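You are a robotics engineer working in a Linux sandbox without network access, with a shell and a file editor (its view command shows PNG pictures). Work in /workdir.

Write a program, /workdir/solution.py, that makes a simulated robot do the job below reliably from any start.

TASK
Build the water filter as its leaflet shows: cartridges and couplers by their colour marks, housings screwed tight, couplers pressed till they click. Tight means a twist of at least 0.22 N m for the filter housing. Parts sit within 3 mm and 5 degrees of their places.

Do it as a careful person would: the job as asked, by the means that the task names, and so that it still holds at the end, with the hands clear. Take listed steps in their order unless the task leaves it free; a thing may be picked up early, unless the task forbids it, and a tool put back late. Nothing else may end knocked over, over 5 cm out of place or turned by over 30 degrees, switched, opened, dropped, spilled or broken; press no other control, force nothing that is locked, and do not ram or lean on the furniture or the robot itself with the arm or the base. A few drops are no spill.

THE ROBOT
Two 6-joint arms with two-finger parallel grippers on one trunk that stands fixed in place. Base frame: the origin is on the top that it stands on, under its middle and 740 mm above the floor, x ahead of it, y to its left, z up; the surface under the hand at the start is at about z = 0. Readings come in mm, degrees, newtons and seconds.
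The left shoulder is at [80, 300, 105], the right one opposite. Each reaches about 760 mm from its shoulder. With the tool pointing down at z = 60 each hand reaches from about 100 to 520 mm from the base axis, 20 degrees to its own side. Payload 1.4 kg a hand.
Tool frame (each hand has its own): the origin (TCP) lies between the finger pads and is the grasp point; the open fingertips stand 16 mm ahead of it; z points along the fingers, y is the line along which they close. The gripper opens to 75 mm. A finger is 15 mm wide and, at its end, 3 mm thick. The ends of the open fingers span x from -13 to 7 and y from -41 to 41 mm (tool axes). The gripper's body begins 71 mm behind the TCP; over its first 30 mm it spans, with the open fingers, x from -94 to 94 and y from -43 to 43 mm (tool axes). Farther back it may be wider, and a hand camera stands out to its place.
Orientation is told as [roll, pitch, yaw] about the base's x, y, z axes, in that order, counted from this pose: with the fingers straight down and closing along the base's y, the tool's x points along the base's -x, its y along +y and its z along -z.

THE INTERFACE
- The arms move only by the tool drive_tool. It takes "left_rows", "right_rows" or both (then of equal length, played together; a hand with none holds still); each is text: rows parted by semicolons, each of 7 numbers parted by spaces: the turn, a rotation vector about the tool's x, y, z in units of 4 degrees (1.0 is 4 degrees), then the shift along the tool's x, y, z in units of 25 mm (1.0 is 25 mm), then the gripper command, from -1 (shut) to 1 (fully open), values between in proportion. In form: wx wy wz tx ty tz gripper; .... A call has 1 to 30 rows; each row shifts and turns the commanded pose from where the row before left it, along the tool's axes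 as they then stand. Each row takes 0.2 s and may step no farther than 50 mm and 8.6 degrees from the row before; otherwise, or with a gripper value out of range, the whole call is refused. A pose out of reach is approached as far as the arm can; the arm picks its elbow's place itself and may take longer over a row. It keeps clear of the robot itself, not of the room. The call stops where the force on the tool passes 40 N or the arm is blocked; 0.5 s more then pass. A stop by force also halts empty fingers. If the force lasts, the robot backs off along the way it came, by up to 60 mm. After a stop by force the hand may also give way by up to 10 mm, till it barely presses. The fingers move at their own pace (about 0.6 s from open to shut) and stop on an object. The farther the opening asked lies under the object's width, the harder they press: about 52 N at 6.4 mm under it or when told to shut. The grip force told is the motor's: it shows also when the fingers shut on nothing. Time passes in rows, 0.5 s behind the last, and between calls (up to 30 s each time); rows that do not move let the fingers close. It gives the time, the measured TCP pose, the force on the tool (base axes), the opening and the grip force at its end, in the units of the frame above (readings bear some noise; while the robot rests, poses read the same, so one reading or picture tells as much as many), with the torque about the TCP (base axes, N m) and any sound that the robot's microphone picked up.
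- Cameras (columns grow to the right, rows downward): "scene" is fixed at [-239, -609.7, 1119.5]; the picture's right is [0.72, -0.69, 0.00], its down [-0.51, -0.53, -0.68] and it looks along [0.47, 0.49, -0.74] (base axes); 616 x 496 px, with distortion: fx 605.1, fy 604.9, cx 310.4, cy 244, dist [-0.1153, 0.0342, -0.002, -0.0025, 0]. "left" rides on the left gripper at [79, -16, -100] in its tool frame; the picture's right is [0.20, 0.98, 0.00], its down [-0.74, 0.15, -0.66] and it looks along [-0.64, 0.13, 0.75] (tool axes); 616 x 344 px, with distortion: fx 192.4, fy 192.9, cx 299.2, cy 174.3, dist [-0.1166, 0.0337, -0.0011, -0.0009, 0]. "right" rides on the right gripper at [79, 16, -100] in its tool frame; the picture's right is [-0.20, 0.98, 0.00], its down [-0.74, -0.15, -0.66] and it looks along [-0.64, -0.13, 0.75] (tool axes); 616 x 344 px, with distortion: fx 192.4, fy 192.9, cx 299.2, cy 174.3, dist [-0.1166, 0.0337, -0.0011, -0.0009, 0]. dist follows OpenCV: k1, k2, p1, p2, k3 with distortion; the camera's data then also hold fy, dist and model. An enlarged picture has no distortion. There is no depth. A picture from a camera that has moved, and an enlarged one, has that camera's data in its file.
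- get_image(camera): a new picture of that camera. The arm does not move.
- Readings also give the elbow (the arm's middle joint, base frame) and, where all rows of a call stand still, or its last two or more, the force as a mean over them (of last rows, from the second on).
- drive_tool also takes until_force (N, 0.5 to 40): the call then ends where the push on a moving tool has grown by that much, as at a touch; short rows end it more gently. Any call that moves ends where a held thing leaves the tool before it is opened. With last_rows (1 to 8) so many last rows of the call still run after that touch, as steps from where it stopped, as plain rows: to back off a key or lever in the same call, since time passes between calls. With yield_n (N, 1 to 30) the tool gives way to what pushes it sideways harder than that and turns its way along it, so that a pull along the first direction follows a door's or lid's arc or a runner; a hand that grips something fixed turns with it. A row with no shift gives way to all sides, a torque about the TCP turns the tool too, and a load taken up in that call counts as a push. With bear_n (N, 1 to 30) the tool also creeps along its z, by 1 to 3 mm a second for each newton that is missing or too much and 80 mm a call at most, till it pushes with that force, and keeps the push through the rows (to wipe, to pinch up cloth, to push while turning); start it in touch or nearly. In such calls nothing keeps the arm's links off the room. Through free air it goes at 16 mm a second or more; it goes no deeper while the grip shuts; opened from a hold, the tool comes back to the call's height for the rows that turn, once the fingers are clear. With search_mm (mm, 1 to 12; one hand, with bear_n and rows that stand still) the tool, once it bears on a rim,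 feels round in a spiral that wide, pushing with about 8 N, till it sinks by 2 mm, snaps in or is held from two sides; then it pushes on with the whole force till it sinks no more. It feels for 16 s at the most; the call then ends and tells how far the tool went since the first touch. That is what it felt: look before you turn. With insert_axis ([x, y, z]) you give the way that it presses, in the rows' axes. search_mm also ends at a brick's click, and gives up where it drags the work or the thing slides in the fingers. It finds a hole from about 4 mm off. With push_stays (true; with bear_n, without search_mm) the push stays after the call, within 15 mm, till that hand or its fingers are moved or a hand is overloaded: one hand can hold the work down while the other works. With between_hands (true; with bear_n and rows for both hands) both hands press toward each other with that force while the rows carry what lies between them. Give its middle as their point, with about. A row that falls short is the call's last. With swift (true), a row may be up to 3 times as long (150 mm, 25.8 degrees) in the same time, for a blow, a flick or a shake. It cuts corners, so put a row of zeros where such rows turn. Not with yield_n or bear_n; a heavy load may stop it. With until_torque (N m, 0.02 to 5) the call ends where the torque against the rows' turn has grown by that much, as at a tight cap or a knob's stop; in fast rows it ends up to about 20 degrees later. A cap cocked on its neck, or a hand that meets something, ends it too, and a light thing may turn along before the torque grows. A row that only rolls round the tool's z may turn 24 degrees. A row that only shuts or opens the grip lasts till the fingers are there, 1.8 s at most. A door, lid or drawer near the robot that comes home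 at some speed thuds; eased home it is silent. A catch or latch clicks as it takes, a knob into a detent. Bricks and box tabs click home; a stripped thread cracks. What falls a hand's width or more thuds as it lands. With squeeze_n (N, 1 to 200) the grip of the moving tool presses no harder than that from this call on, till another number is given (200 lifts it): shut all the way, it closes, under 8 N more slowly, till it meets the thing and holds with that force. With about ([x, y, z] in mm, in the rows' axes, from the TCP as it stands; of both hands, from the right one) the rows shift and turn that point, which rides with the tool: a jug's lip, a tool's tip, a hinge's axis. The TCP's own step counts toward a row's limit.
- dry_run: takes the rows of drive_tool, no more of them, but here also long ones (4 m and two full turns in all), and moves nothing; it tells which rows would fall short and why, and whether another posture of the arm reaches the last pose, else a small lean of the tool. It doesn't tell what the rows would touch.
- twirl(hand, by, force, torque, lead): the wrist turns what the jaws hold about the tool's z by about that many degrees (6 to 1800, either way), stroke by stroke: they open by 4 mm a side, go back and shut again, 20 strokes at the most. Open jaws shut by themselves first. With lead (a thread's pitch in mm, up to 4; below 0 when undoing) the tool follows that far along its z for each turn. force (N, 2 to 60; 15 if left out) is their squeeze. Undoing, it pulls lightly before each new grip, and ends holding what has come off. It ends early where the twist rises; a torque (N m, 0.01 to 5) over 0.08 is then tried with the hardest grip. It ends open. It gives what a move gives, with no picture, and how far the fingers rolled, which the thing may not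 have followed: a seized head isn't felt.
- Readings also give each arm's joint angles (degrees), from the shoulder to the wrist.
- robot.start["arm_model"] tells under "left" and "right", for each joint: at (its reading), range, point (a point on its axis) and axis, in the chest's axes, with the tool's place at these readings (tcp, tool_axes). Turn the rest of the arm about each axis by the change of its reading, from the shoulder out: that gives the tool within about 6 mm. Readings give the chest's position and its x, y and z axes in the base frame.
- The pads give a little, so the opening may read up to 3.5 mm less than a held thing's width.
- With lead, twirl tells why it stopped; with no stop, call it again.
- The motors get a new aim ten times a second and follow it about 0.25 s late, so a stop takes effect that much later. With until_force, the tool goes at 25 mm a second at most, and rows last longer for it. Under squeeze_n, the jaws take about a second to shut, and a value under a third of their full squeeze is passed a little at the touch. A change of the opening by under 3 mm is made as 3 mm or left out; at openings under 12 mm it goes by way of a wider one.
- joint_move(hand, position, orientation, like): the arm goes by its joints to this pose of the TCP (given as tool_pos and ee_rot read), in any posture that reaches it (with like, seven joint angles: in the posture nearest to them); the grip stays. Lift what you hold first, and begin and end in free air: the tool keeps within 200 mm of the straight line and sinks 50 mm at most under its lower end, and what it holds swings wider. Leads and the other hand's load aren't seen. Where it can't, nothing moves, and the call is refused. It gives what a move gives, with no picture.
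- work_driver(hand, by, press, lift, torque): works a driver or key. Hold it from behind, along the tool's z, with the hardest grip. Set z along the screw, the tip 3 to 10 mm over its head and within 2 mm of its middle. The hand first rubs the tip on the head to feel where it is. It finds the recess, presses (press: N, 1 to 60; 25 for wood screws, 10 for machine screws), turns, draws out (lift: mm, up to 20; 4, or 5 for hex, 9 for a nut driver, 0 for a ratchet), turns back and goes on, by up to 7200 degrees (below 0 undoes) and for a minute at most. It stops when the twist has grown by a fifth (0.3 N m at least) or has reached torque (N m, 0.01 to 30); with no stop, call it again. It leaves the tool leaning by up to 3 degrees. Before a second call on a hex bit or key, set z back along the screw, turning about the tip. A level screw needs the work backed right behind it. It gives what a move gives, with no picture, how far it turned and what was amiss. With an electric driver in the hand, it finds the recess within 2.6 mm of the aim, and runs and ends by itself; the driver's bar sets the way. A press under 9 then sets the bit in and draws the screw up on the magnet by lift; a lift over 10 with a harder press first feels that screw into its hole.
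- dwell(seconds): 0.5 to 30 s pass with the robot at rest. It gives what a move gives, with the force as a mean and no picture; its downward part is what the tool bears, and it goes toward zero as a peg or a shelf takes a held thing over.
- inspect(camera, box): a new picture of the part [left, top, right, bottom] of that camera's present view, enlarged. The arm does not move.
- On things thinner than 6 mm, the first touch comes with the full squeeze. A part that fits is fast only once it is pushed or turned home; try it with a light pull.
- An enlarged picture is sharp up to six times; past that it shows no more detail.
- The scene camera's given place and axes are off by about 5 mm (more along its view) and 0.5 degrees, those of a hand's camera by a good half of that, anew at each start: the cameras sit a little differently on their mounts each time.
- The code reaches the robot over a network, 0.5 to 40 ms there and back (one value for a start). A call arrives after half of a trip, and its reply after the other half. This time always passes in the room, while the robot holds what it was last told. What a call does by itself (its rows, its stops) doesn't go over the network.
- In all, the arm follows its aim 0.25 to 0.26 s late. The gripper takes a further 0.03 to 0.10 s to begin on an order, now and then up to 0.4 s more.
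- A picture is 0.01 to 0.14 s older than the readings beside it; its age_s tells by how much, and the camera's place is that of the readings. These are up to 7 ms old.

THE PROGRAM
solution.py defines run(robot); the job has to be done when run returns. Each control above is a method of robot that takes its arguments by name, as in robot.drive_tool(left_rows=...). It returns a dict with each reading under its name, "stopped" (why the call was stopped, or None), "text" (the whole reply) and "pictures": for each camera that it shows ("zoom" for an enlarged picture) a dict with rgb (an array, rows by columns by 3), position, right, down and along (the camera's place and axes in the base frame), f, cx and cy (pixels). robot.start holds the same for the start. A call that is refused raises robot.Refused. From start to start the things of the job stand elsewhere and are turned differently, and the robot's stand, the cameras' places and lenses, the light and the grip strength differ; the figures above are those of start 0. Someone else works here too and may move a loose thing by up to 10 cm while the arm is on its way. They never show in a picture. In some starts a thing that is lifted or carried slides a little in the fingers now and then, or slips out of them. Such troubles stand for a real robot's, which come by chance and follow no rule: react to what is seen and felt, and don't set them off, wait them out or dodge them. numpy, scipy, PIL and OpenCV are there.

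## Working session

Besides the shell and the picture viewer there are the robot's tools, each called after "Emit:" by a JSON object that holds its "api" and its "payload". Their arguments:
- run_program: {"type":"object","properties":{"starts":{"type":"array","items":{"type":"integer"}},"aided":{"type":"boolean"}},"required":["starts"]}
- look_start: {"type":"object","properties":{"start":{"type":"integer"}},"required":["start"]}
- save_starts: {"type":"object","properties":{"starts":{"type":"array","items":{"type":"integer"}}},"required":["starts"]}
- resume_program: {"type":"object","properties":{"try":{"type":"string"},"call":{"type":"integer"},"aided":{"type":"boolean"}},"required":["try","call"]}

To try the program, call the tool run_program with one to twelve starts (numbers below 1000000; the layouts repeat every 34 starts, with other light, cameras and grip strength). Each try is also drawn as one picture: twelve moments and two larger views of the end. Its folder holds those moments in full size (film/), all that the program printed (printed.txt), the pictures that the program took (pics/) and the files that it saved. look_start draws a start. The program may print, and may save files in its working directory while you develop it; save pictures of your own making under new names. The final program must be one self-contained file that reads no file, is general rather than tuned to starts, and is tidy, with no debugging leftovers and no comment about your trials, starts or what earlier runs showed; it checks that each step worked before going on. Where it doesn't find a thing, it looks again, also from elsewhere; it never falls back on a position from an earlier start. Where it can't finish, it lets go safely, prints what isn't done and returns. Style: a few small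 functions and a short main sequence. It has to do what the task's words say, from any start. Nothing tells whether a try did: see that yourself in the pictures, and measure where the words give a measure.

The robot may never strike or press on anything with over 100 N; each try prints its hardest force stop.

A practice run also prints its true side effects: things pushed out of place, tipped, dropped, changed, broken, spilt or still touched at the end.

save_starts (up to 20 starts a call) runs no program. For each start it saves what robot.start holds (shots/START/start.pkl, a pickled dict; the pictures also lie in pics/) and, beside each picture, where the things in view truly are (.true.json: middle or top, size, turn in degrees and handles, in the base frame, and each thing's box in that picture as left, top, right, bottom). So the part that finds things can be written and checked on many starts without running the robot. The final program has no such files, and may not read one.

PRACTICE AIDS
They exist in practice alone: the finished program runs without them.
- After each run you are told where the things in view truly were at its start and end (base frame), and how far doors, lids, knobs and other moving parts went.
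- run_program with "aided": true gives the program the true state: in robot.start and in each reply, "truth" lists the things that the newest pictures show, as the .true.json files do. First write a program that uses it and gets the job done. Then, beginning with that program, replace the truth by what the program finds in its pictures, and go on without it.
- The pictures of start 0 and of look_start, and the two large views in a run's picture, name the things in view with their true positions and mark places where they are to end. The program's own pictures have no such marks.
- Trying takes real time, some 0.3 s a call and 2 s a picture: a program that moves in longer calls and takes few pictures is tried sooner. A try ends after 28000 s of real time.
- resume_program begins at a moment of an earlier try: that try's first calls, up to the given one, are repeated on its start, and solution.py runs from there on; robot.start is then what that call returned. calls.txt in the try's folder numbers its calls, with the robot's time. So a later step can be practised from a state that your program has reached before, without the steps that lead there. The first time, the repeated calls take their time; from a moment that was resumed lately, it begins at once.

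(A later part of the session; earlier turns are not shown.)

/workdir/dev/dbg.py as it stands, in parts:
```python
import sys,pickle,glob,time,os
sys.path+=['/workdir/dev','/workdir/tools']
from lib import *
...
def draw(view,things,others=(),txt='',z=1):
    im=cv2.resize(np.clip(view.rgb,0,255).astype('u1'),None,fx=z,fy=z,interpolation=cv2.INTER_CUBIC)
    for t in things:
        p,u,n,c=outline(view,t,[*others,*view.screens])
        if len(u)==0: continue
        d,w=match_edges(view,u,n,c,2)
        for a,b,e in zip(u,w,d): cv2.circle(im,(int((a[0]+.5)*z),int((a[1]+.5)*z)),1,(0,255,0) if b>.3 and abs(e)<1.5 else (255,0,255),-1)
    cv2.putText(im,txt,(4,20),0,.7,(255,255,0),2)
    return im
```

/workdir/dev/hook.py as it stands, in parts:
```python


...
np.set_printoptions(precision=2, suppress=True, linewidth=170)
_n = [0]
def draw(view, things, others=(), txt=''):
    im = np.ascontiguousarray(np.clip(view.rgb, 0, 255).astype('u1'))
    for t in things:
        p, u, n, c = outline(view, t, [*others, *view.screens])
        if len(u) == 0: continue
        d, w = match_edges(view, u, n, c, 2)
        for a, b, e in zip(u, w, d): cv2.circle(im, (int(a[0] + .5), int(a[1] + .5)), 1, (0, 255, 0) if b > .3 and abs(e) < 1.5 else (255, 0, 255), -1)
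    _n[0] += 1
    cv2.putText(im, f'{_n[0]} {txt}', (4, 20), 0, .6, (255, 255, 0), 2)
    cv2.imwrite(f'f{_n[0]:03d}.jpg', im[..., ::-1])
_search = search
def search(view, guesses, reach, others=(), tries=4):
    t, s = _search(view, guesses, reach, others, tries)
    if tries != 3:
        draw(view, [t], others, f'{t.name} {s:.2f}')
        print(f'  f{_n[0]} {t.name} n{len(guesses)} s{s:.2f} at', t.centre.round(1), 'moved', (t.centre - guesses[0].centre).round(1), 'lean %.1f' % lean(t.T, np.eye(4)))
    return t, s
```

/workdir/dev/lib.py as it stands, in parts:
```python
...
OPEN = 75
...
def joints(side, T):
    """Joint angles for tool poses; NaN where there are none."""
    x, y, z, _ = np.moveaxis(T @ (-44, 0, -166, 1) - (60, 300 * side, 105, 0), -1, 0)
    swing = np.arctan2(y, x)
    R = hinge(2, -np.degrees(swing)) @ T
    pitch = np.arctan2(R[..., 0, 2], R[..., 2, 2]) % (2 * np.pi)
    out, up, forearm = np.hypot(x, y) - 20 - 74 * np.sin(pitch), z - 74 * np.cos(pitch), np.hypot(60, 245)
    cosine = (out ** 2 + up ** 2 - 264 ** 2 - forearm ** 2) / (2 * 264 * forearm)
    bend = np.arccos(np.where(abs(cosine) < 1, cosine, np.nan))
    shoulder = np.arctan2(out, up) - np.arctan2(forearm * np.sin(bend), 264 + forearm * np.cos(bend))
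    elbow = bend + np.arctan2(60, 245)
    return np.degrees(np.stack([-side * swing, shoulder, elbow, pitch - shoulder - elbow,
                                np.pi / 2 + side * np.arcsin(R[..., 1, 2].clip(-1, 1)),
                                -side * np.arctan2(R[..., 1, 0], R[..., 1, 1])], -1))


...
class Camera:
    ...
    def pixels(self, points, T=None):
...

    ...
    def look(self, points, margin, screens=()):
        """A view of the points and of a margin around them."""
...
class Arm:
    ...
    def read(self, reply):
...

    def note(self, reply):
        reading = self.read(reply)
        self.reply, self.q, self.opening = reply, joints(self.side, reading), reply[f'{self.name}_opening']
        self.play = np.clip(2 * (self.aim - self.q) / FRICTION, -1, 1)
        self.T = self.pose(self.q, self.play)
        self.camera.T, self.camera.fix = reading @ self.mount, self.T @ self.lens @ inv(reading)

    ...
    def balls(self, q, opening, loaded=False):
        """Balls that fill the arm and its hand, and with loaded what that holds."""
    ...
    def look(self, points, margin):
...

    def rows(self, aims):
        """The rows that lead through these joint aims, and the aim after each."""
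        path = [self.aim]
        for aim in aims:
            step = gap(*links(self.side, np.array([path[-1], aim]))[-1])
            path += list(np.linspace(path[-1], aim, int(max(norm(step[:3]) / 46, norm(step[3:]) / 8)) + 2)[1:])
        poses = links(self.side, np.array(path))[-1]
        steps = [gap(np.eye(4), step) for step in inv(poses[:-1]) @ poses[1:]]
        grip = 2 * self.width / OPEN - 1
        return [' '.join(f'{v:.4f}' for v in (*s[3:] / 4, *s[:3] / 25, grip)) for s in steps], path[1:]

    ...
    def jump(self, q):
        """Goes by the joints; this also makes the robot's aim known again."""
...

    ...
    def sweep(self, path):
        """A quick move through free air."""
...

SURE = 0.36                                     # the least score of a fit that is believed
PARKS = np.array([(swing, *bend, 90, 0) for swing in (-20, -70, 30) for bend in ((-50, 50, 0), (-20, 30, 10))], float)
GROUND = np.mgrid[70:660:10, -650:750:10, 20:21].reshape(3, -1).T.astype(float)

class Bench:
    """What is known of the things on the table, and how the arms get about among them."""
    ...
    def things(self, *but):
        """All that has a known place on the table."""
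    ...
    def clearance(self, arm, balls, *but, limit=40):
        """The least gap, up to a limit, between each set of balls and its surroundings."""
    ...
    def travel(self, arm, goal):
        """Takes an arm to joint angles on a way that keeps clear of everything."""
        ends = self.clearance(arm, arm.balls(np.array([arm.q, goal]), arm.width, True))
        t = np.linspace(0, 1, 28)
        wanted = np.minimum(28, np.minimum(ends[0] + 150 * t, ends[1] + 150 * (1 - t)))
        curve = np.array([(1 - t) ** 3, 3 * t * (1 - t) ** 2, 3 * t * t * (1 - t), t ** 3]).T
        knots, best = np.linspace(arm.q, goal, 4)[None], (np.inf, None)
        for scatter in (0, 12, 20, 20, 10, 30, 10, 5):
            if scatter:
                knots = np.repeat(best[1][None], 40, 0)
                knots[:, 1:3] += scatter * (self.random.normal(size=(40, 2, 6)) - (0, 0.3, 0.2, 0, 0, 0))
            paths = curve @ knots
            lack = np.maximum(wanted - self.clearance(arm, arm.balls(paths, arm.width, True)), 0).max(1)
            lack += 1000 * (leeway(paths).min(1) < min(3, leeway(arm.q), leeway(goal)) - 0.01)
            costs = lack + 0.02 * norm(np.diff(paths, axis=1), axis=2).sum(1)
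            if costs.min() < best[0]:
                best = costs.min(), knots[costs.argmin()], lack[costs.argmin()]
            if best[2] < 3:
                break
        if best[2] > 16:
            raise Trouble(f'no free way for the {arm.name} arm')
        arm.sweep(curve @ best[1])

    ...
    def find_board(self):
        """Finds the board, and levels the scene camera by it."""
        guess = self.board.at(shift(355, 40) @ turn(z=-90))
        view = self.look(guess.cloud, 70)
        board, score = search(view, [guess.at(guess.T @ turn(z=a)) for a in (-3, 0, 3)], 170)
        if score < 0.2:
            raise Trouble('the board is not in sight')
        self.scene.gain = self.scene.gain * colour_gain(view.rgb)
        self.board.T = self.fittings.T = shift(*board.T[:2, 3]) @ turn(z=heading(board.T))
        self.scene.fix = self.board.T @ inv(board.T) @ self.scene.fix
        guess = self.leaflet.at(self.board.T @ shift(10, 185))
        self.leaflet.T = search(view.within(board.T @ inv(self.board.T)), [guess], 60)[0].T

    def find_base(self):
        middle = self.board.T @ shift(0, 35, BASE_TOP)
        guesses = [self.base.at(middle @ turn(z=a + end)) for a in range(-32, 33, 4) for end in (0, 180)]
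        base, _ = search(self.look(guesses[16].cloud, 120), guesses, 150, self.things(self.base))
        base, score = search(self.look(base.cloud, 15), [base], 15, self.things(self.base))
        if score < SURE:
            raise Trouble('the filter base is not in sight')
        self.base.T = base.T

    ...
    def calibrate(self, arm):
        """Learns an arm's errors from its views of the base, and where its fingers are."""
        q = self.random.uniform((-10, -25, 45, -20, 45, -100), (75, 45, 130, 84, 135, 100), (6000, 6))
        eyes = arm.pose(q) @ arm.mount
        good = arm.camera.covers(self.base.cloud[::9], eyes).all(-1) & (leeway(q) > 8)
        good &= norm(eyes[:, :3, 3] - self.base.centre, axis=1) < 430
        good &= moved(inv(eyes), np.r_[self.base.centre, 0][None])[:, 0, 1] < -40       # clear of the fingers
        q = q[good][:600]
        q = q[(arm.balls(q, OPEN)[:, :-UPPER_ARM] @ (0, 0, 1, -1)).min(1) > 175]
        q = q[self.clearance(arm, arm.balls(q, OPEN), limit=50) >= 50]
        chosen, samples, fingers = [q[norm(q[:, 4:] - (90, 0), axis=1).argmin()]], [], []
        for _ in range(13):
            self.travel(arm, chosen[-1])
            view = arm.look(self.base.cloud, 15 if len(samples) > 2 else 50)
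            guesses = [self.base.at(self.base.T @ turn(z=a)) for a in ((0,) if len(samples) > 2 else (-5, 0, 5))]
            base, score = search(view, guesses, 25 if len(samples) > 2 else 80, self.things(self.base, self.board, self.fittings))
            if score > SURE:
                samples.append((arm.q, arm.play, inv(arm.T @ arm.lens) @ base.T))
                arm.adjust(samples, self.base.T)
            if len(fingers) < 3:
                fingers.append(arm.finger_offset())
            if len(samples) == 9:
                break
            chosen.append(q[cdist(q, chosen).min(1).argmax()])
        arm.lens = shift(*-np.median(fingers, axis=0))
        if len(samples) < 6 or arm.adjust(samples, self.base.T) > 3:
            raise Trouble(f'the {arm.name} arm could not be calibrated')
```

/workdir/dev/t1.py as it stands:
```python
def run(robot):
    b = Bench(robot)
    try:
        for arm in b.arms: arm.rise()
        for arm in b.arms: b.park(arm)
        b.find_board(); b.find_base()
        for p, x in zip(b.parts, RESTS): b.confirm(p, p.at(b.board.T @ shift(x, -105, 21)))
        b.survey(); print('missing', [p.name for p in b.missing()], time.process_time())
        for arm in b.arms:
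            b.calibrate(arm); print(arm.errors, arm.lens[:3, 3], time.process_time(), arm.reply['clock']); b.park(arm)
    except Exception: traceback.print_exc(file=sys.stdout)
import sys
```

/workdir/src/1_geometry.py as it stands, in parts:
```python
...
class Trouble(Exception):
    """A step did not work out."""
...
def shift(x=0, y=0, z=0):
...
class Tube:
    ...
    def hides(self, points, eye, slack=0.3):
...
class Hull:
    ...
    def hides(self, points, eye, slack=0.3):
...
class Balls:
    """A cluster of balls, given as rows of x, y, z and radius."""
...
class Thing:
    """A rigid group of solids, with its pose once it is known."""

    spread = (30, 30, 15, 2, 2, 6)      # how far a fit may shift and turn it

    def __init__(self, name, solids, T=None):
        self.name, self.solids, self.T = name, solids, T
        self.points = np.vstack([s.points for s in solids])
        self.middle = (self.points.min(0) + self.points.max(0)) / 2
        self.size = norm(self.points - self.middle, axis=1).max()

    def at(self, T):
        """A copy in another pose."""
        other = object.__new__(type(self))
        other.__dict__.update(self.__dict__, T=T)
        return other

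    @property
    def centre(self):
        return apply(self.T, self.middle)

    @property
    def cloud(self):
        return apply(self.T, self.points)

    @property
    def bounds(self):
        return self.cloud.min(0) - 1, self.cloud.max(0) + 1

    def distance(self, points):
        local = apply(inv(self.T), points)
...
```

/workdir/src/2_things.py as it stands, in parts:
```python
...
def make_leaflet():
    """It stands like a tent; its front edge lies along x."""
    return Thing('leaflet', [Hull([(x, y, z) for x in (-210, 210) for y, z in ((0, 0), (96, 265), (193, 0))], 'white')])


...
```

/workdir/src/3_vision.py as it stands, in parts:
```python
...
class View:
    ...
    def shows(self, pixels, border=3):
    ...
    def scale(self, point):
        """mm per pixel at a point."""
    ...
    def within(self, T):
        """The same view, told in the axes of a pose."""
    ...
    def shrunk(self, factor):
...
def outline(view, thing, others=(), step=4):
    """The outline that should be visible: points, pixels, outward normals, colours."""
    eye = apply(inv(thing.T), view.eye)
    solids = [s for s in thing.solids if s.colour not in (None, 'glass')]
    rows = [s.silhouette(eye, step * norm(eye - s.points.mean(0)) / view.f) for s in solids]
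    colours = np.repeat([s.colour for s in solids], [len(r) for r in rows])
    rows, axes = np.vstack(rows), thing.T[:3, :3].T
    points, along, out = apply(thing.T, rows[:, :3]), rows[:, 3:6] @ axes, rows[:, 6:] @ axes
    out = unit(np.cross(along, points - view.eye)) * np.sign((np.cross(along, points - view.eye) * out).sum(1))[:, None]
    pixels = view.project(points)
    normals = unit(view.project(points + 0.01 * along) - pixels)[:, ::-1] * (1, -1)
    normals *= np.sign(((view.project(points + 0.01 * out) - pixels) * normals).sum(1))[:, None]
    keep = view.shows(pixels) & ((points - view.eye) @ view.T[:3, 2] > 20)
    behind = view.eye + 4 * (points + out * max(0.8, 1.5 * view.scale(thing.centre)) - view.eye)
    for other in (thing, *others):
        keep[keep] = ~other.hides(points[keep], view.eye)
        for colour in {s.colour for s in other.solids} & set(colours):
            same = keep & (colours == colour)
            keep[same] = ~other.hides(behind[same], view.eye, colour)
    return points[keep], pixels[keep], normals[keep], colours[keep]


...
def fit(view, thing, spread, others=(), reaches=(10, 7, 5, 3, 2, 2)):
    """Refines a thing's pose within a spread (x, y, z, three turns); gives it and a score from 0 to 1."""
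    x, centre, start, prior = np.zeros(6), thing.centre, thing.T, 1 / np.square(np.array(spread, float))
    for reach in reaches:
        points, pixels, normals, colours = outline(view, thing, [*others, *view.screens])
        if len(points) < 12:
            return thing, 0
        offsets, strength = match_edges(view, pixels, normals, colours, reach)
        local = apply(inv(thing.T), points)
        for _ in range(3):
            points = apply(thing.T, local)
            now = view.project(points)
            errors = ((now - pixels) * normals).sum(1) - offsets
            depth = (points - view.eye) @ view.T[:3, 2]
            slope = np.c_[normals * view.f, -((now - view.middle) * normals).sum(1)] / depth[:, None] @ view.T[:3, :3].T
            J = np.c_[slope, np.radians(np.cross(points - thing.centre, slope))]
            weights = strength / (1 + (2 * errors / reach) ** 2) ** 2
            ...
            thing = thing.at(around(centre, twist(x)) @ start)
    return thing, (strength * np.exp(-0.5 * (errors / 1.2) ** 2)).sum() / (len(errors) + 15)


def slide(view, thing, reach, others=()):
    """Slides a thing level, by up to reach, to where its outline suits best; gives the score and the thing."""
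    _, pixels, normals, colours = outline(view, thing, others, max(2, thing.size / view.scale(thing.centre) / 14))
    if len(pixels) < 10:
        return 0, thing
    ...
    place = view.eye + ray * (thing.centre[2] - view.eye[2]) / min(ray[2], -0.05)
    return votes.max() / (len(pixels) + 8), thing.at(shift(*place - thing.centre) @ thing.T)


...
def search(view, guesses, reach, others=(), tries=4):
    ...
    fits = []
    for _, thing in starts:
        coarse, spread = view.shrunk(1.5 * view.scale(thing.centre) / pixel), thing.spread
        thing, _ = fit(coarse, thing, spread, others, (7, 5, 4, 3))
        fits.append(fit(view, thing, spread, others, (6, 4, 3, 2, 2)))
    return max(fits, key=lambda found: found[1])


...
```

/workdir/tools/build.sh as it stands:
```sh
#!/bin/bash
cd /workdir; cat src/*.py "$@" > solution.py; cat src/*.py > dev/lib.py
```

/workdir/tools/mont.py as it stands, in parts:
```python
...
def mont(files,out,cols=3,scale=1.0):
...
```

```bash
cd /workdir; head -12 runs/013_start21/printed.txt; head -9 runs/013_start3/printed.txt; cat > tools/fm.py <<'E'
import sys; sys.path+=['/workdir/tools']
from mont import mont
import glob
# fm.py run:n,n,n run:n ...  [cols scale]
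F=[];cols,scale=3,.8
for a in sys.argv[1:]:
    if ':' not in a: cols,scale=int(a.split(',')[0]),float(a.split(',')[1]); continue
    r,ns=a.split(':'); d=glob.glob(f'/workdir/runs/{r}*')[0] if '_' not in r else '/workdir/runs/'+r.replace('_','_start')
    for n in ns.split(','):
        if '-' in n: F+=[f'{d}/f{i:03d}.jpg' for i in range(int(n.split('-')[0]),int(n.split('-')[1])+1)]
        else: F.append(f'{d}/f{int(n):03d}.jpg')
mont(F,'/workdir/pics/a.jpg',cols,scale)
E
cat tools/mont.py; ls runs/013_start21 | head; python3 tools/fm.py 013_21:1-4 013_27:1-4 013_3:24
```

```text
  f1 board n3 s0.65 at [391.5  57.3   3. ] moved [36.5 17.3 -1.5] lean 0.4
  f2 leaflet n1 s0.43 at [690.5  72.7  92.8] moved [ 17.6  26.8 -39.7] lean 0.7
  f3 base n34 s0.66 at [495.1 119.5  33.7] moved [68.7 62.4 -3.2] lean 1.4
  f4 base n1 s0.59 at [493.7 117.9  35.7] moved [-1.4 -1.6  2. ] lean 0.9
  f5 black ring n1 s0.00 at [286.9 142.9  22.5] moved [0. 0. 0.] lean 0.0
  f6 black ring n1 s0.72 at [283.8  56.1  22.7] moved [-2.6 -1.7  0.2] lean 0.3
  f7 black ring n1 s0.74 at [283.4 -28.6  22.2] moved [-2.6 -1.5 -0.3] lean 0.1
  f8 black ring n1 s0.24 at [ 511.6 -340.2    1.7] moved [-0.5  0.1  0. ] lean 0.1
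  f9 black ring n1 s0.17 at [ 558.  -284.     1.5] moved [-0.6  1.  -0. ] lean 0.0
  f10 white cartridge n1 s0.31 at [ 585.1 -239.9   27. ] moved [ 0.8 -0.3 -0.6] lean 103.5
  f11 white cartridge n13 s0.32 at [ 596.  -235.9   19.5] moved [ 10.9   4.1 -28. ] lean 95.7
  f12 white cartridge n1 s0.30 at [ 590.7 -237.1   19.1] moved [ 0.1 -0.5  0.2] lean 102.2
  f1 board n3 s0.85 at [371.3  12.5  -2.3] moved [ 16.3 -27.5  -6.8] lean 1.2
  f2 leaflet n1 s0.86 at [661.2 -21.7 125.9] moved [  8.4 -25.9  -6.6] lean 8.7
  f3 base n34 s0.75 at [394.1  12.3  37.9] moved [-12.1  -0.4   1.1] lean 0.2
  f4 base n1 s0.73 at [393.7  12.3  38.2] moved [-0.4 -0.   0.3] lean 0.6
  f5 black ring n1 s0.86 at [263.4  96.6  21.4] moved [-2.2 -0.3 -1.1] lean 0.2
  f6 black ring n1 s0.86 at [264.1  11.4  21.2] moved [-2.1 -0.5 -1.3] lean 0.1
  f7 black ring n1 s0.86 at [264.4 -73.6  21.5] moved [-2.3 -0.5 -1. ] lean 0.2
  f8 white cartridge n1 s0.70 at [ 557.8 -180.8   28.2] moved [-0.6  0.2  0.3] lean 89.8
  f9 black cartridge n1 s0.14 at [ 139.3 -574.8   20. ] moved [-1.4  0.   0.5] lean 93.7
import sys,numpy as np
from PIL import Image
def mont(files,out,cols=3,scale=1.0):
    ims=[Image.open(f).convert('RGB') if isinstance(f,str) else Image.fromarray(f) for f in files]
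    w=max(i.width for i in ims);h=max(i.height for i in ims)
    rows=(len(ims)+cols-1)//cols
    M=Image.new('RGB',(w*min(cols,len(ims)),h*rows))
    for k,i in enumerate(ims): M.paste(i,((k%cols)*w,(k//cols)*h))
    if scale!=1: M=M.resize((int(M.width*scale),int(M.height*scale)),Image.LANCZOS)
    M.save(out,quality=90)
if __name__=='__main__':
    mont(sys.argv[4:],sys.argv[1],int(sys.argv[2]),float(sys.argv[3]))
calls.txt
f001.jpg
f002.jpg
f003.jpg
f004.jpg
f005.jpg
f006.jpg
f007.jpg
f008.jpg
f009.jpg
```

View /workdir/pics/a.jpg

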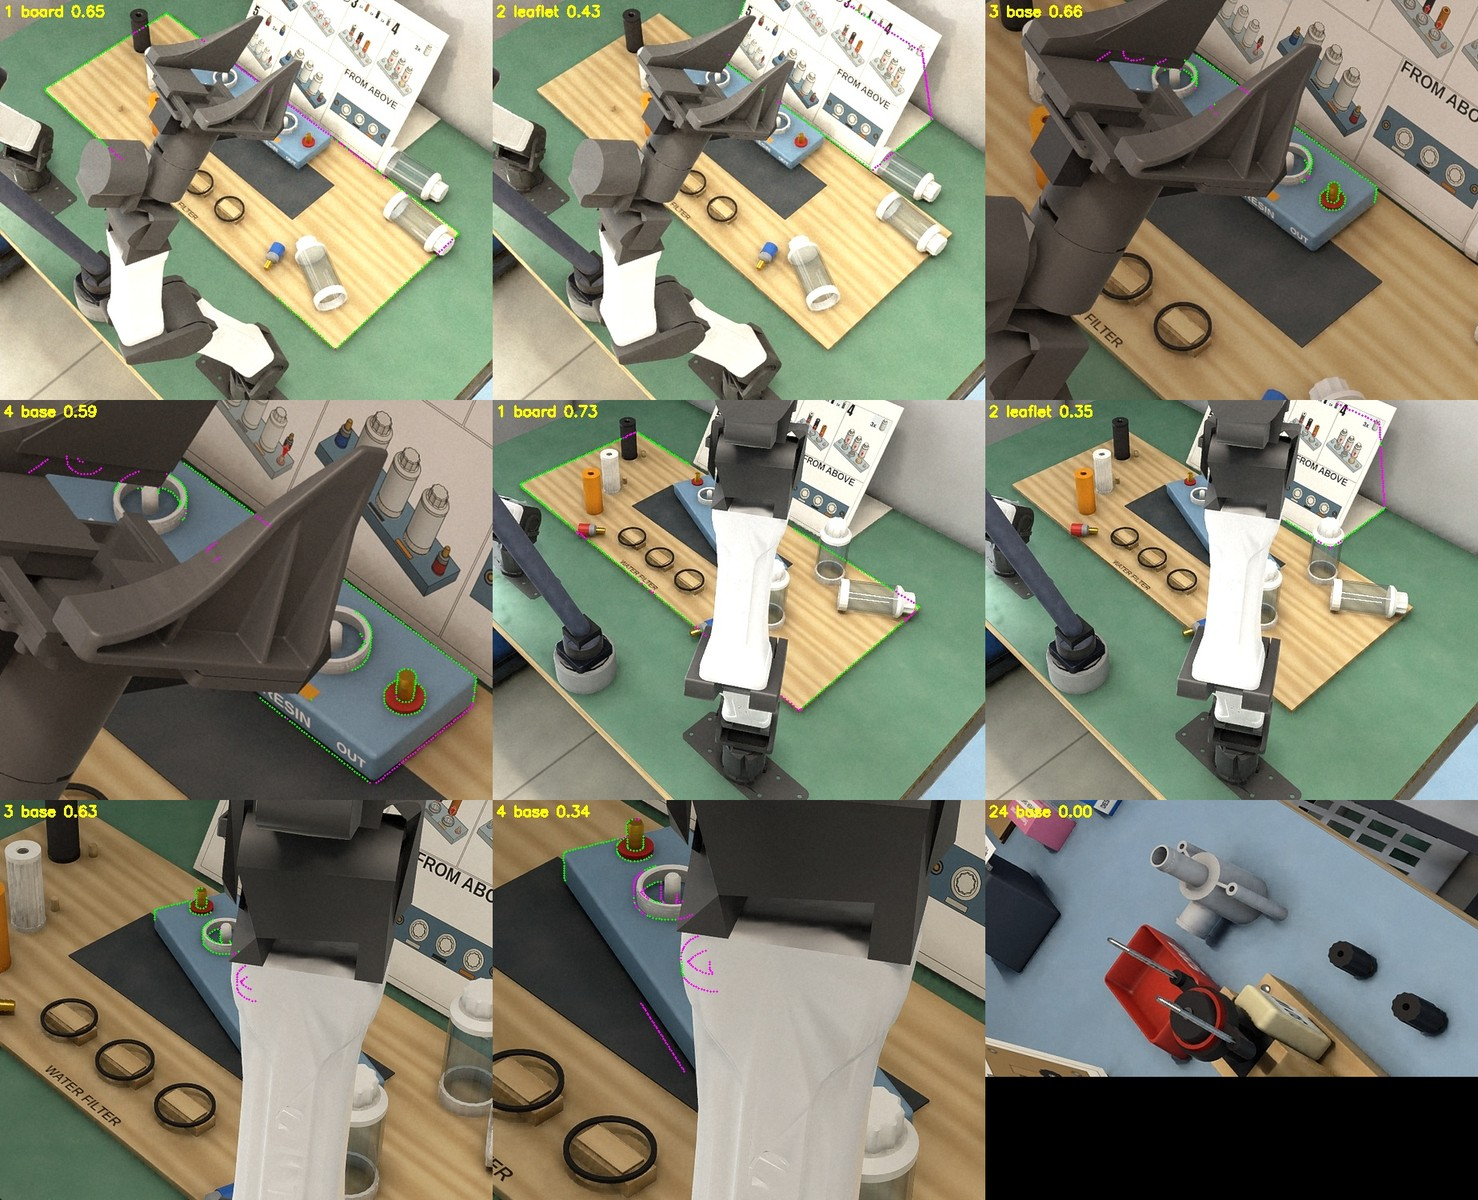

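```bash
cd /workdir; python3 tools/fm.py 013_3:8,9,13 013_21:16,22,23 3,.7; cat > dev/b9.py <<'E'
from dbg import *
from list import things
class R: pass
r=R(); r.start=pickle.load(open('shots/3/start.pkl','rb')); b=Bench(r)
Q=np.array([(s,a,e,w,90,0) for s in range(-130,61,20) for a in (-70,-50,-30,-10,10) for e in (30,50,80,120,160) for w in (-60,0,60)],float)
W=np.mgrid[150:600:30,-450:560:30,30:31].reshape(3,-1).T.astype(float)
data=[]
for s in range(34):
    if s==10: continue
    c=pickle.load(open(f'shots/{s}/start.pkl','rb'))['pictures']['scene']; data.append(np.array(c['position']))
print(np.array(data).round().tolist())
H=[]
for arm in b.arms:
    B=arm.balls(Q,75); lo=(B[:,:-6,:3]-B[:,:-6,3:]).min(1); hi=(B[:,:-6,:3]+B[:,:-6,3:]).max(1)
    b.arms=[arm]; cl=b.clearance(arm,B)
    ok=(lo[:,2]>175)&(lo[:,0]>-350)&(np.maximum(hi[:,1],-lo[:,1])<680)&(cl>=40)&(hi[:,0]<520)&(np.minimum(abs(lo[:,1]),abs(hi[:,1]))>90)
    H.append(np.array([[Balls(x).hides(W,e).mean() if k else 1 for x,k in zip(B,ok)] for e in data]))
H=np.vstack(H); cur=np.ones(len(H))
for i in range(6):
    j=(np.minimum(cur[:,None],H)**1.5).sum(0).argmin(); cur=np.minimum(cur,H[:,j]); print(Q[j],cur.mean(),cur.max())
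print(H.min(1).mean(),H.min(1).max())
E
python3 dev/b9.py
```

```text
[[-239.0, -610.0, 1120.0], [-158.0, -486.0, 851.0], [-101.0, -343.0, 921.0], [47.0, 34.0, 1096.0], [-290.0, 429.0, 720.0], [-34.0, -666.0, 1218.0], [-153.0, -379.0, 907.0], [-96.0, -801.0, 1140.0], [-298.0, -491.0, 638.0], [-374.0, -817.0, 1462.0], [-245.0, 596.0, 1141.0], [-33.0, 748.0, 1049.0], [-110.0, 431.0, 860.0], [35.0, 498.0, 923.0], [129.0, 55.0, 1070.0], [-361.0, 730.0, 886.0], [-140.0, 672.0, 1275.0], [-55.0, -416.0, 844.0], [110.0, -171.0, 1058.0], [-264.0, -477.0, 676.0], [-409.0, -776.0, 1451.0], [-442.0, 778.0, 1462.0], [-250.0, 636.0, 1208.0], [-134.0, -552.0, 709.0], [-21.0, -428.0, 832.0], [-188.0, -498.0, 685.0], [-414.0, -686.0, 954.0], [-347.0, -1148.0, 1108.0], [-342.0, -1023.0, 1310.0], [-256.0, -965.0, 1445.0], [65.0, -90.0, 1092.0], [-222.0, -840.0, 959.0], [-245.0, -826.0, 1510.0]]
[-30. -50.  30.  60.  90.   0.] 0.01491384432560903 0.1803921568627451
[ 50. -50.  30.   0.  90.   0.] 0.008526440879382055 0.1803921568627451
[-30. -50.  50.   0.  90.   0.] 0.0053475935828877 0.09607843137254903
[-130.   10.   30.  -60.   90.    0.] 0.004248366013071895 0.09607843137254903
[ 30. -50.  30.   0.  90.   0.] 0.004070112893642304 0.09607843137254903
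[-130.  -70.   30.  -60.   90.    0.] 0.004070112893642304 0.09607843137254903
0.004070112893642304 0.09607843137254903
```

View /workdir/pics/a.jpg

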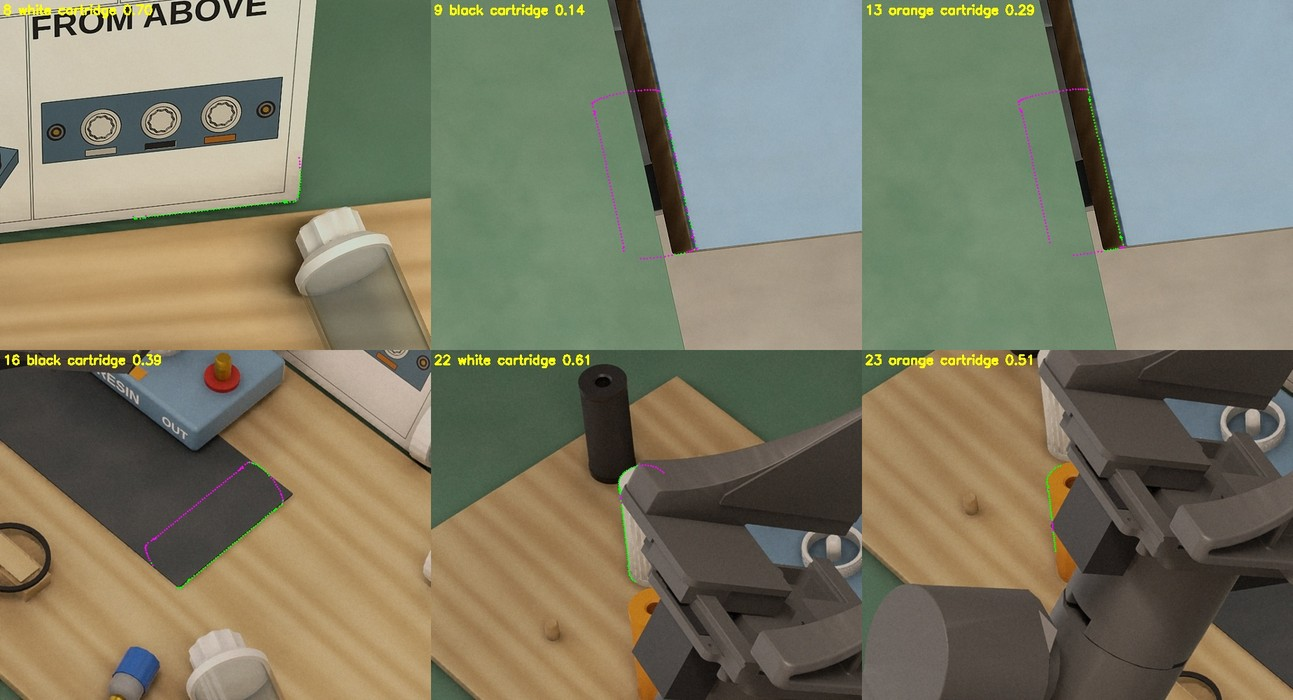

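```bash
cd /workdir; cat > tools/ed.py <<'E'
import glob
def sub(*pairs):
    """Replace each old text (must occur exactly once in src/) by the new one."""
    files={f:open(f).read() for f in glob.glob('/workdir/src/*.py')}
    for old,new in zip(pairs[::2],pairs[1::2]):
        hits=[f for f,s in files.items() for _ in range(s.count(old))]
        assert len(hits)==1,(len(hits),old)
        files[hits[0]]=files[hits[0]].replace(old,new)
    for f,s in files.items(): open(f,'w').write(s)
def func(name,new,indent='    ',file='*'):
    """Replace a whole def by new text."""
    import re
    hits=[]
    for f in glob.glob(f'/workdir/src/{file}*.py'):
        s=open(f).read()
        hits+=[(f,s,m) for m in re.finditer(rf'^{indent}def {name}\(.*\n(?:(?:{indent} .*)?\n)*?(?=\n*(?:^{indent}\S|^\S|\Z))',s,re.M)]
    assert len(hits)==1,(name,len(hits))
    f,s,m=hits[0]; open(f,'w').write(s[:m.start()]+new.lstrip('\n')+s[m.end():])
E
python3 - <<'E'
import sys; sys.path+=['tools']
from ed import *
sub("(96, 265)","(134, 265)",
"""    return points[keep], pixels[keep], normals[keep], colours[keep]
""","""    return points[keep], pixels[keep], normals[keep], colours[keep], own.sum() - keep.sum()
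""",
"""    keep = view.shows(pixels) & ((points - view.eye) @ view.T[:3, 2] > 20)
""","""    own = ~thing.hides(points, view.eye)
    keep = own & view.shows(pixels) & ((points - view.eye) @ view.T[:3, 2] > 20)
""",
"""        keep[keep] = ~other.hides(points[keep], view.eye)
""","""        if other is not thing:
            keep[keep] = ~other.hides(points[keep], view.eye)
""",
"""            keep[same] = ~other.hides(behind[same], view.eye, colour)
""","""            keep[same] = ~other.hides(behind[same], view.eye, colour)
        own = own & (keep | ~view.shows(pixels)) if other is thing else own
""",
'"""The outline that should be visible: points, pixels, outward normals, colours."""','"""The visible outline (points, pixels, outward normals, colours), and how many points are hidden."""',
"points, pixels, normals, colours = outline(view, thing, [*others","points, pixels, normals, colours, hidden = outline(view, thing, [*others",
"/ (len(errors) + 15)","/ (len(errors) + 0.4 * hidden + 15)",
"_, pixels, normals, colours = outline(view, thing, others, max(2, thing.size / view.scale(thing.centre) / 14))",
"_, pixels, normals, colours, hidden = outline(view, thing, others, max(2, thing.size / view.scale(thing.centre) / 14))",
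"votes.max() / (len(pixels) + 8)","votes.max() / (len(pixels) + 0.4 * hidden + 8)",
"def search(view, guesses, reach, others=(), tries=4):","def search(view, guesses, reach, others=(), tries=4, spread=None):",
"""        coarse, spread = view.shrunk(1.5 * view.scale(thing.centre) / pixel), thing.spread
        thing, _ = fit(coarse, thing, spread, others, (7, 5, 4, 3))
        fits.append(fit(view, thing, spread, others, (6, 4, 3, 2, 2)))""","""        coarse, free = view.shrunk(1.5 * view.scale(thing.centre) / pixel), spread or thing.spread
        thing, _ = fit(coarse, thing, free, others, (7, 5, 4, 3))
        fits.append(fit(view, thing, free, others, (6, 4, 3, 2, 2)))""",
"spread = (30, 30, 15, 2, 2, 6)      #","spread = (30, 30, 1.5, 0.5, 0.5, 6)      #",
"""    pitch = np.arctan2(R[..., 0, 2], R[..., 2, 2]) % (2 * np.pi)
""","""    pitch = np.arctan2(R[..., 0, 2], R[..., 2, 2])
""",
"shoulder, elbow, pitch - shoulder - elbow,","shoulder, elbow, (pitch - shoulder - elbow + np.pi) % (2 * np.pi) - np.pi,",
"""        self.reply, self.q, self.opening = reply, joints(self.side, reading), reply[f'{self.name}_opening']
""","""        rounded, exact = np.delete(reply[f'{self.name}_joint angles'], 2), joints(self.side, reading)
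        self.q = exact if norm(exact - rounded) < 1 else rounded
        self.reply, self.opening = reply, reply[f'{self.name}_opening']
""",
"int(max(norm(step[:3]) / 46, norm(step[3:]) / 8)) + 2","int(max(norm(step[:3]) / 44, norm(step[3:]) / 7.6)) + 2",
"PARKS = np.array([(swing, *bend, 90, 0) for swing in (-20, -70, 30) for bend in ((-50, 50, 0), (-20, 30, 10))], float)",
"""READY = np.array([0, -10, 60, 70, 90, 0.0])
PARKS = np.array([(-30, -50, 30, 60, 90, 0), (50, -50, 30, 0, 90, 0), (-30, -50, 50, 0, 90, 0), (-130, 10, 30, -60, 90, 0)], float)""",
"SURE = 0.36                                     # the least score of a fit that is believed",
"SURE, LIKELY = 0.46, 0.3                        # scores of a fit: for a new find, for what is expected",
"GROUND = np.mgrid[70:660:10, -650:750:10, 20:21]","GROUND = np.mgrid[70:660:10, -600:700:10, 20:21]",
"""        ends = self.clearance(arm, arm.balls(np.array([arm.q, goal]), arm.width, True))
""","""        if arm.parked:
            arm.jump(READY)
        ends = self.clearance(arm, arm.balls(np.array([arm.q, goal]), arm.width, True))
""",
"for a in (-3, 0, 3)], 170)","for a in (-3, 0, 3)], 170, spread=(30, 30, 8, 0.7, 0.7, 3))",
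"""        guess = self.leaflet.at(self.board.T @ shift(10, 185))
        self.leaflet.T = search(view.within(board.T @ inv(self.board.T)), [guess], 60)[0].T
""","""        guess = self.leaflet.at(self.board.T @ shift(10, 185))
        self.leaflet.T = search(self.look(guess.cloud, 50), [guess], 60, spread=(30, 30, 0.5, 0.1, 0.1, 2))[0].T
""",
"""        if score < SURE:
            raise Trouble('the filter base""","""        if score < LIKELY:
            raise Trouble('the filter base""",
"self.things(self.base, self.board, self.fittings))\n            if score > SURE:","self.things(self.base, self.board, self.fittings),\n                                 spread=(30, 30, 20, 4, 4, 6))\n            if score > LIKELY:",
"""    @property
    def body(self):""","""    @property
    def parked(self):
        return self.q[1:4].sum() < 60

    @property
    def body(self):""")
func('park','''
    def park(self, arm):
        """Folds an arm up and back, where it hides the least from the scene camera."""
        watch = np.mgrid[150:600:30, -450:560:30, 30:31].reshape(3, -1).T
        if not arm.parked:
            self.travel(arm, READY)
            arm.jump(min(PARKS, key=lambda q: Balls(arm.balls(q, OPEN)).hides(watch, self.scene.T[:3, 3]).sum()))
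''')
s=open('dev/hook.py').read()
s=s.replace("p, u, n, c = outline","p, u, n, c, _ = outline").replace("def search(view, guesses, reach, others=(), tries=4):\n    t, s = _search(view, guesses, reach, others, tries)","def search(view, guesses, reach, others=(), tries=4, spread=None):\n    t, s = _search(view, guesses, reach, others, tries, spread)")
s=s.replace("_n = [0]","_n = [0]\n_print = print\ndef print(*a, **k):\n    with open('log.txt', 'a') as f: _print(*a, file=f)")
open('dev/hook.py','w').write(s)
s=open('dev/dbg.py').read().replace("p,u,n,c=outline","p,u,n,c,_=outline"); open('dev/dbg.py','w').write(s)
E
sed -i 's/traceback.print_exc(file=sys.stdout)/print(traceback.format_exc())/' dev/t1.py
tools/build.sh dev/hook.py dev/t1.py; rm -f log.txt
```

```text
(no output)
```

Emit:
{"api": "run_program", "payload": {"starts": [3,21,27]}}

```text
start 3: the program ran to its end; ended at 9 s after 6 calls; force stops 0; side effects: none; picture: runs/014_start3/film.png
truly, at the start (base frame, mm): filter base middle [404.0, 10.0, 38.0], turned -90.0 degrees; seal ring middle [274.0, 95.0, 23.0], turned -90.0 degrees; sediment cartridge middle [359.0, 323.0, 57.0], turned -74.0 degrees; seal ring middle [274.0, 10.0, 23.0], turned -90.0 degrees; carbon cartridge middle [469.0, 375.0, 57.0], turned 55.0 degrees; seal ring middle [274.0, -75.0, 23.0], turned -90.0 degrees; resin cartridge middle [177.0, 208.0, 48.0], turned -174.0 degrees; filter housing middle [462.0, -257.0, 38.0], turned 85.0 degrees; filter housing middle [372.0, -357.0, 38.0], turned 68.0 degrees; filter housing middle [292.0, -197.0, 38.0], turned -14.0 degrees; inlet coupler middle [194.0, -185.0, 14.0], turned -113.0 degrees; outlet coupler middle [192.0, 143.0, 14.0], turned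 170.0 degrees; water filter board middle [379.0, 10.0, 12.0], turned -90.0 degrees; water filter leaflet middle [651.0, -26.0, 133.0], turned -90.0 degrees
truly, at the end (base frame, mm): filter base middle [404.0, 10.0, 38.0], turned -90.0 degrees; seal ring middle [274.0, 95.0, 23.0], turned -90.0 degrees; sediment cartridge middle [359.0, 323.0, 57.0], turned -74.0 degrees; seal ring middle [274.0, 10.0, 23.0], turned -90.0 degrees; carbon cartridge middle [469.0, 375.0, 57.0], turned 55.0 degrees; seal ring middle [274.0, -75.0, 23.0], turned -90.0 degrees; resin cartridge middle [177.0, 208.0, 48.0], turned -174.0 degrees; filter housing middle [462.0, -257.0, 38.0], turned 85.0 degrees; filter housing middle [372.0, -357.0, 38.0], turned 68.0 degrees; filter housing middle [292.0, -197.0, 38.0], turned -14.0 degrees; inlet coupler middle [194.0, -185.0, 14.0], turned -113.0 degrees; outlet coupler middle [192.0, 143.0, 14.0], turned 170.0 degrees; water filter board middle [379.0, 10.0, 12.0], turned -90.0 degrees; water filter leaflet middle [651.0, -26.0, 133.0], turned -90.0 degrees

start 21: the program ran to its end; ended at 9 s after 6 calls; force stops 0; side effects: none; picture: runs/014_start21/film.png
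truly, at the start (base frame, mm): filter base middle [481.0, 121.0, 37.0], turned -89.0 degrees; seal ring middle [274.0, 145.0, 23.0], turned -90.0 degrees; sediment cartridge middle [389.0, 315.0, 57.0], turned -90.0 degrees; seal ring middle [274.0, 60.0, 23.0], turned -90.0 degrees; carbon cartridge middle [438.0, 423.0, 57.0], turned -89.0 degrees; seal ring middle [274.0, -25.0, 23.0], turned -90.0 degrees; resin cartridge middle [313.0, 214.0, 57.0], turned 35.0 degrees; filter housing middle [575.0, -217.0, 29.0], turned 5.0 degrees; filter housing middle [490.0, -299.0, 38.0], turned 178.0 degrees; filter housing middle [288.0, -236.0, 38.0], turned 154.0 degrees; inlet coupler middle [257.0, -155.0, 21.0], turned -71.0 degrees; outlet coupler middle [184.0, 162.0, 13.0], turned -151.0 degrees; water filter board middle [379.0, 60.0, 12.0], turned -90.0 degrees; water filter leaflet middle [649.0, 60.0, 133.0], turned -90.0 degrees
truly, at the end (base frame, mm): filter base middle [481.0, 121.0, 37.0], turned -89.0 degrees; seal ring middle [274.0, 145.0, 23.0], turned -90.0 degrees; sediment cartridge middle [389.0, 315.0, 57.0], turned -90.0 degrees; seal ring middle [274.0, 60.0, 23.0], turned -90.0 degrees; carbon cartridge middle [438.0, 423.0, 57.0], turned -89.0 degrees; seal ring middle [274.0, -25.0, 23.0], turned -90.0 degrees; resin cartridge middle [313.0, 214.0, 57.0], turned 35.0 degrees; filter housing middle [575.0, -217.0, 29.0], turned 5.0 degrees; filter housing middle [490.0, -299.0, 38.0], turned 178.0 degrees; filter housing middle [288.0, -236.0, 38.0], turned 154.0 degrees; outlet coupler middle [184.0, 162.0, 13.0], turned -151.0 degrees; water filter board middle [379.0, 60.0, 12.0], turned -90.0 degrees

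start 27: the program ran to its end; ended at 14 s after 8 calls; force stops 0; side effects: none; picture: runs/014_start27/film.png
truly, at the start (base frame, mm): filter base middle [417.0, 81.0, 38.0], turned 70.0 degrees; seal ring middle [262.0, 194.0, 23.0], turned -91.0 degrees; sediment cartridge middle [344.0, 362.0, 57.0], turned -149.0 degrees; seal ring middle [260.0, 109.0, 23.0], turned -91.0 degrees; carbon cartridge middle [459.0, 439.0, 57.0], turned -69.0 degrees; seal ring middle [258.0, 24.0, 23.0], turned -91.0 degrees; resin cartridge middle [271.0, 330.0, 57.0], turned 52.0 degrees; filter housing middle [470.0, -140.0, 74.0], turned -91.0 degrees; filter housing middle [455.0, -252.0, 38.0], turned -52.0 degrees; filter housing middle [300.0, -137.0, 74.0], turned -91.0 degrees; inlet coupler middle [193.0, -83.0, 22.0], turned 161.0 degrees; outlet coupler middle [217.0, 267.0, 22.0], turned -47.0 degrees; water filter board middle [365.0, 107.0, 12.0], turned -91.0 degrees; water filter leaflet middle [649.0, 110.0, 133.0], turned -90.0 degrees; new impeller middle [239.0, -670.0, 13.0], turned -90.0 degrees
truly, at the end (base frame, mm): filter base middle [417.0, 81.0, 38.0], turned 70.0 degrees; seal ring middle [262.0, 194.0, 23.0], turned -91.0 degrees; sediment cartridge middle [344.0, 362.0, 57.0], turned -149.0 degrees; seal ring middle [260.0, 109.0, 23.0], turned -91.0 degrees; carbon cartridge middle [459.0, 439.0, 57.0], turned -69.0 degrees; seal ring middle [258.0, 24.0, 23.0], turned -91.0 degrees; resin cartridge middle [271.0, 330.0, 57.0], turned 52.0 degrees; filter housing middle [470.0, -140.0, 74.0], turned -91.0 degrees; filter housing middle [455.0, -252.0, 38.0], turned -52.0 degrees; filter housing middle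 [300.0, -137.0, 74.0], turned -91.0 degrees; inlet coupler middle [193.0, -83.0, 22.0], turned 161.0 degrees; outlet coupler middle [217.0, 267.0, 22.0], turned -47.0 degrees
```

```bash
cd /workdir; cat runs/014_start21/log.txt | cut -c1-150; for s in 3 27; do grep -v "n13\|n25" runs/014_start$s/log.txt | awk '{printf "%s %s %s %s| ", $1,$2,$4,$5}'; echo; tail -6 runs/014_start$s/log.txt; done
```

```text
Traceback (most recent call last):
  File "solution.py", line 953, in run
    for arm in b.arms: b.park(arm)
                       ~~~~~~^^^^^
  File "solution.py", line 808, in park
    arm.jump(min(PARKS, key=lambda q: Balls(arm.balls(q, OPEN)).hides(watch, self.scene.T[:3, 3]).sum()))
    ~~~~~~~~^^^^^^^^^^^^^^^^^^^^^^^^^^^^^^^^^^^^^^^^^^^^^^^^^^^^^^^^^^^^^^^^^^^^^^^^^^^^^^^^^^^^^^^^^^^^^
  File "solution.py", line 694, in jump
    self.note(self.robot.joint_move(hand=self.name, position=T[:3, 3].tolist(), orientation=angles.tolist(),
              ~~~~~~~~~~~~~~~~~~~~~^^^^^^^^^^^^^^^^^^^^^^^^^^^^^^^^^^^^^^^^^^^^^^^^^^^^^^^^^^^^^^^^^^^^^^^^^
Refused: it found no way there; nothing moved

           ~~~~~~~~~~~~^^
Refused: it found no way there; nothing moved

           ~~~~~~~~~~~~^^
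Refused: it found no way there; nothing moved
```

```bash
cd /workdir; python3 - <<'E'
import sys; sys.path+=['tools']
from ed import *
sub("            arm.jump(READY)\n","            arm.sweep(np.linspace(arm.q, READY, 20))\n",
"""            arm.jump(min(PARKS, key=lambda q: Balls(arm.balls(q, OPEN)).hides(watch, self.scene.T[:3, 3]).sum()))
""","""            goal = min(PARKS, key=lambda q: Balls(arm.balls(q, OPEN)).hides(watch, self.scene.T[:3, 3]).sum())
            arm.sweep(np.linspace(arm.q, goal, 20))
""","        return self.q[1:4].sum() < 60","        return self.q[1:3].sum() < 10 or self.q[0] < -110")
E
tools/build.sh dev/hook.py dev/t1.py; rm -f log.txt
```

```text
(no output)
```

Emit:
{"api": "run_program", "payload": {"starts": [21,27]}}

```text
start 21: the program ran to its end; ended at 245 s after 109 calls; force stops 0; side effects: none; picture: runs/015_start21/film.png
truly, at the start (base frame, mm): filter base middle [481.0, 121.0, 37.0], turned -89.0 degrees; seal ring middle [274.0, 145.0, 23.0], turned -90.0 degrees; sediment cartridge middle [389.0, 315.0, 57.0], turned -90.0 degrees; seal ring middle [274.0, 60.0, 23.0], turned -90.0 degrees; carbon cartridge middle [438.0, 423.0, 57.0], turned -89.0 degrees; seal ring middle [274.0, -25.0, 23.0], turned -90.0 degrees; resin cartridge middle [313.0, 214.0, 57.0], turned 35.0 degrees; filter housing middle [575.0, -217.0, 29.0], turned 5.0 degrees; filter housing middle [490.0, -299.0, 38.0], turned 178.0 degrees; filter housing middle [288.0, -236.0, 38.0], turned 154.0 degrees; inlet coupler middle [257.0, -155.0, 21.0], turned -71.0 degrees; outlet coupler middle [184.0, 162.0, 13.0], turned -151.0 degrees; water filter board middle [379.0, 60.0, 12.0], turned -90.0 degrees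; water filter leaflet middle [649.0, 60.0, 133.0], turned -90.0 degrees
truly, at the end (base frame, mm): filter base middle [481.0, 121.0, 37.0], turned -89.0 degrees; seal ring middle [274.0, 145.0, 23.0], turned -90.0 degrees; sediment cartridge middle [389.0, 315.0, 57.0], turned -90.0 degrees; seal ring middle [274.0, 60.0, 23.0], turned -90.0 degrees; carbon cartridge middle [438.0, 423.0, 57.0], turned -89.0 degrees; seal ring middle [274.0, -25.0, 23.0], turned -90.0 degrees; resin cartridge middle [313.0, 214.0, 57.0], turned 35.0 degrees; filter housing middle [575.0, -217.0, 29.0], turned 5.0 degrees; filter housing middle [490.0, -299.0, 38.0], turned 178.0 degrees; filter housing middle [288.0, -236.0, 38.0], turned 154.0 degrees; inlet coupler middle [257.0, -155.0, 21.0], turned -71.0 degrees; outlet coupler middle [184.0, 162.0, 13.0], turned -151.0 degrees

start 27: the program ran to its end; ended at 162 s after 84 calls; force stops 1, the hardest at 42 N; side effects: filter inlet is still touched; picture: runs/015_start27/film.png
truly, at the start (base frame, mm): filter base middle [417.0, 81.0, 38.0], turned 70.0 degrees; seal ring middle [262.0, 194.0, 23.0], turned -91.0 degrees; sediment cartridge middle [344.0, 362.0, 57.0], turned -149.0 degrees; seal ring middle [260.0, 109.0, 23.0], turned -91.0 degrees; carbon cartridge middle [459.0, 439.0, 57.0], turned -69.0 degrees; seal ring middle [258.0, 24.0, 23.0], turned -91.0 degrees; resin cartridge middle [271.0, 330.0, 57.0], turned 52.0 degrees; filter housing middle [470.0, -140.0, 74.0], turned -91.0 degrees; filter housing middle [455.0, -252.0, 38.0], turned -52.0 degrees; filter housing middle [300.0, -137.0, 74.0], turned -91.0 degrees; inlet coupler middle [193.0, -83.0, 22.0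], turned 161.0 degrees; outlet coupler middle [217.0, 267.0, 22.0], turned -47.0 degrees; water filter board middle [365.0, 107.0, 12.0], turned -91.0 degrees; water filter leaflet middle [649.0, 110.0, 133.0], turned -90.0 degrees; new impeller middle [239.0, -670.0, 13.0], turned -90.0 degrees
truly, at the end (base frame, mm): filter base middle [417.0, 81.0, 38.0], turned 70.0 degrees; seal ring middle [262.0, 194.0, 23.0], turned -91.0 degrees; sediment cartridge middle [344.0, 362.0, 57.0], turned -149.0 degrees; seal ring middle [260.0, 109.0, 23.0], turned -91.0 degrees; carbon cartridge middle [459.0, 439.0, 57.0], turned -69.0 degrees; resin cartridge middle [271.0, 330.0, 57.0], turned 52.0 degrees; filter housing middle [470.0, -140.0, 74.0], turned -91.0 degrees; filter housing middle [455.0, -252.0, 38.0], turned 36.0 degrees; filter housing middle [300.0, -137.0, 74.0], turned -91.0 degrees; inlet coupler middle [220.0, -84.0, 21.0], turned 63.0 degrees; outlet coupler middle [221.0, 270.0, 21.0], turned 42.0 degrees; water filter board middle [365.0, 107.0, 12.0], turned -91.0 degrees
```

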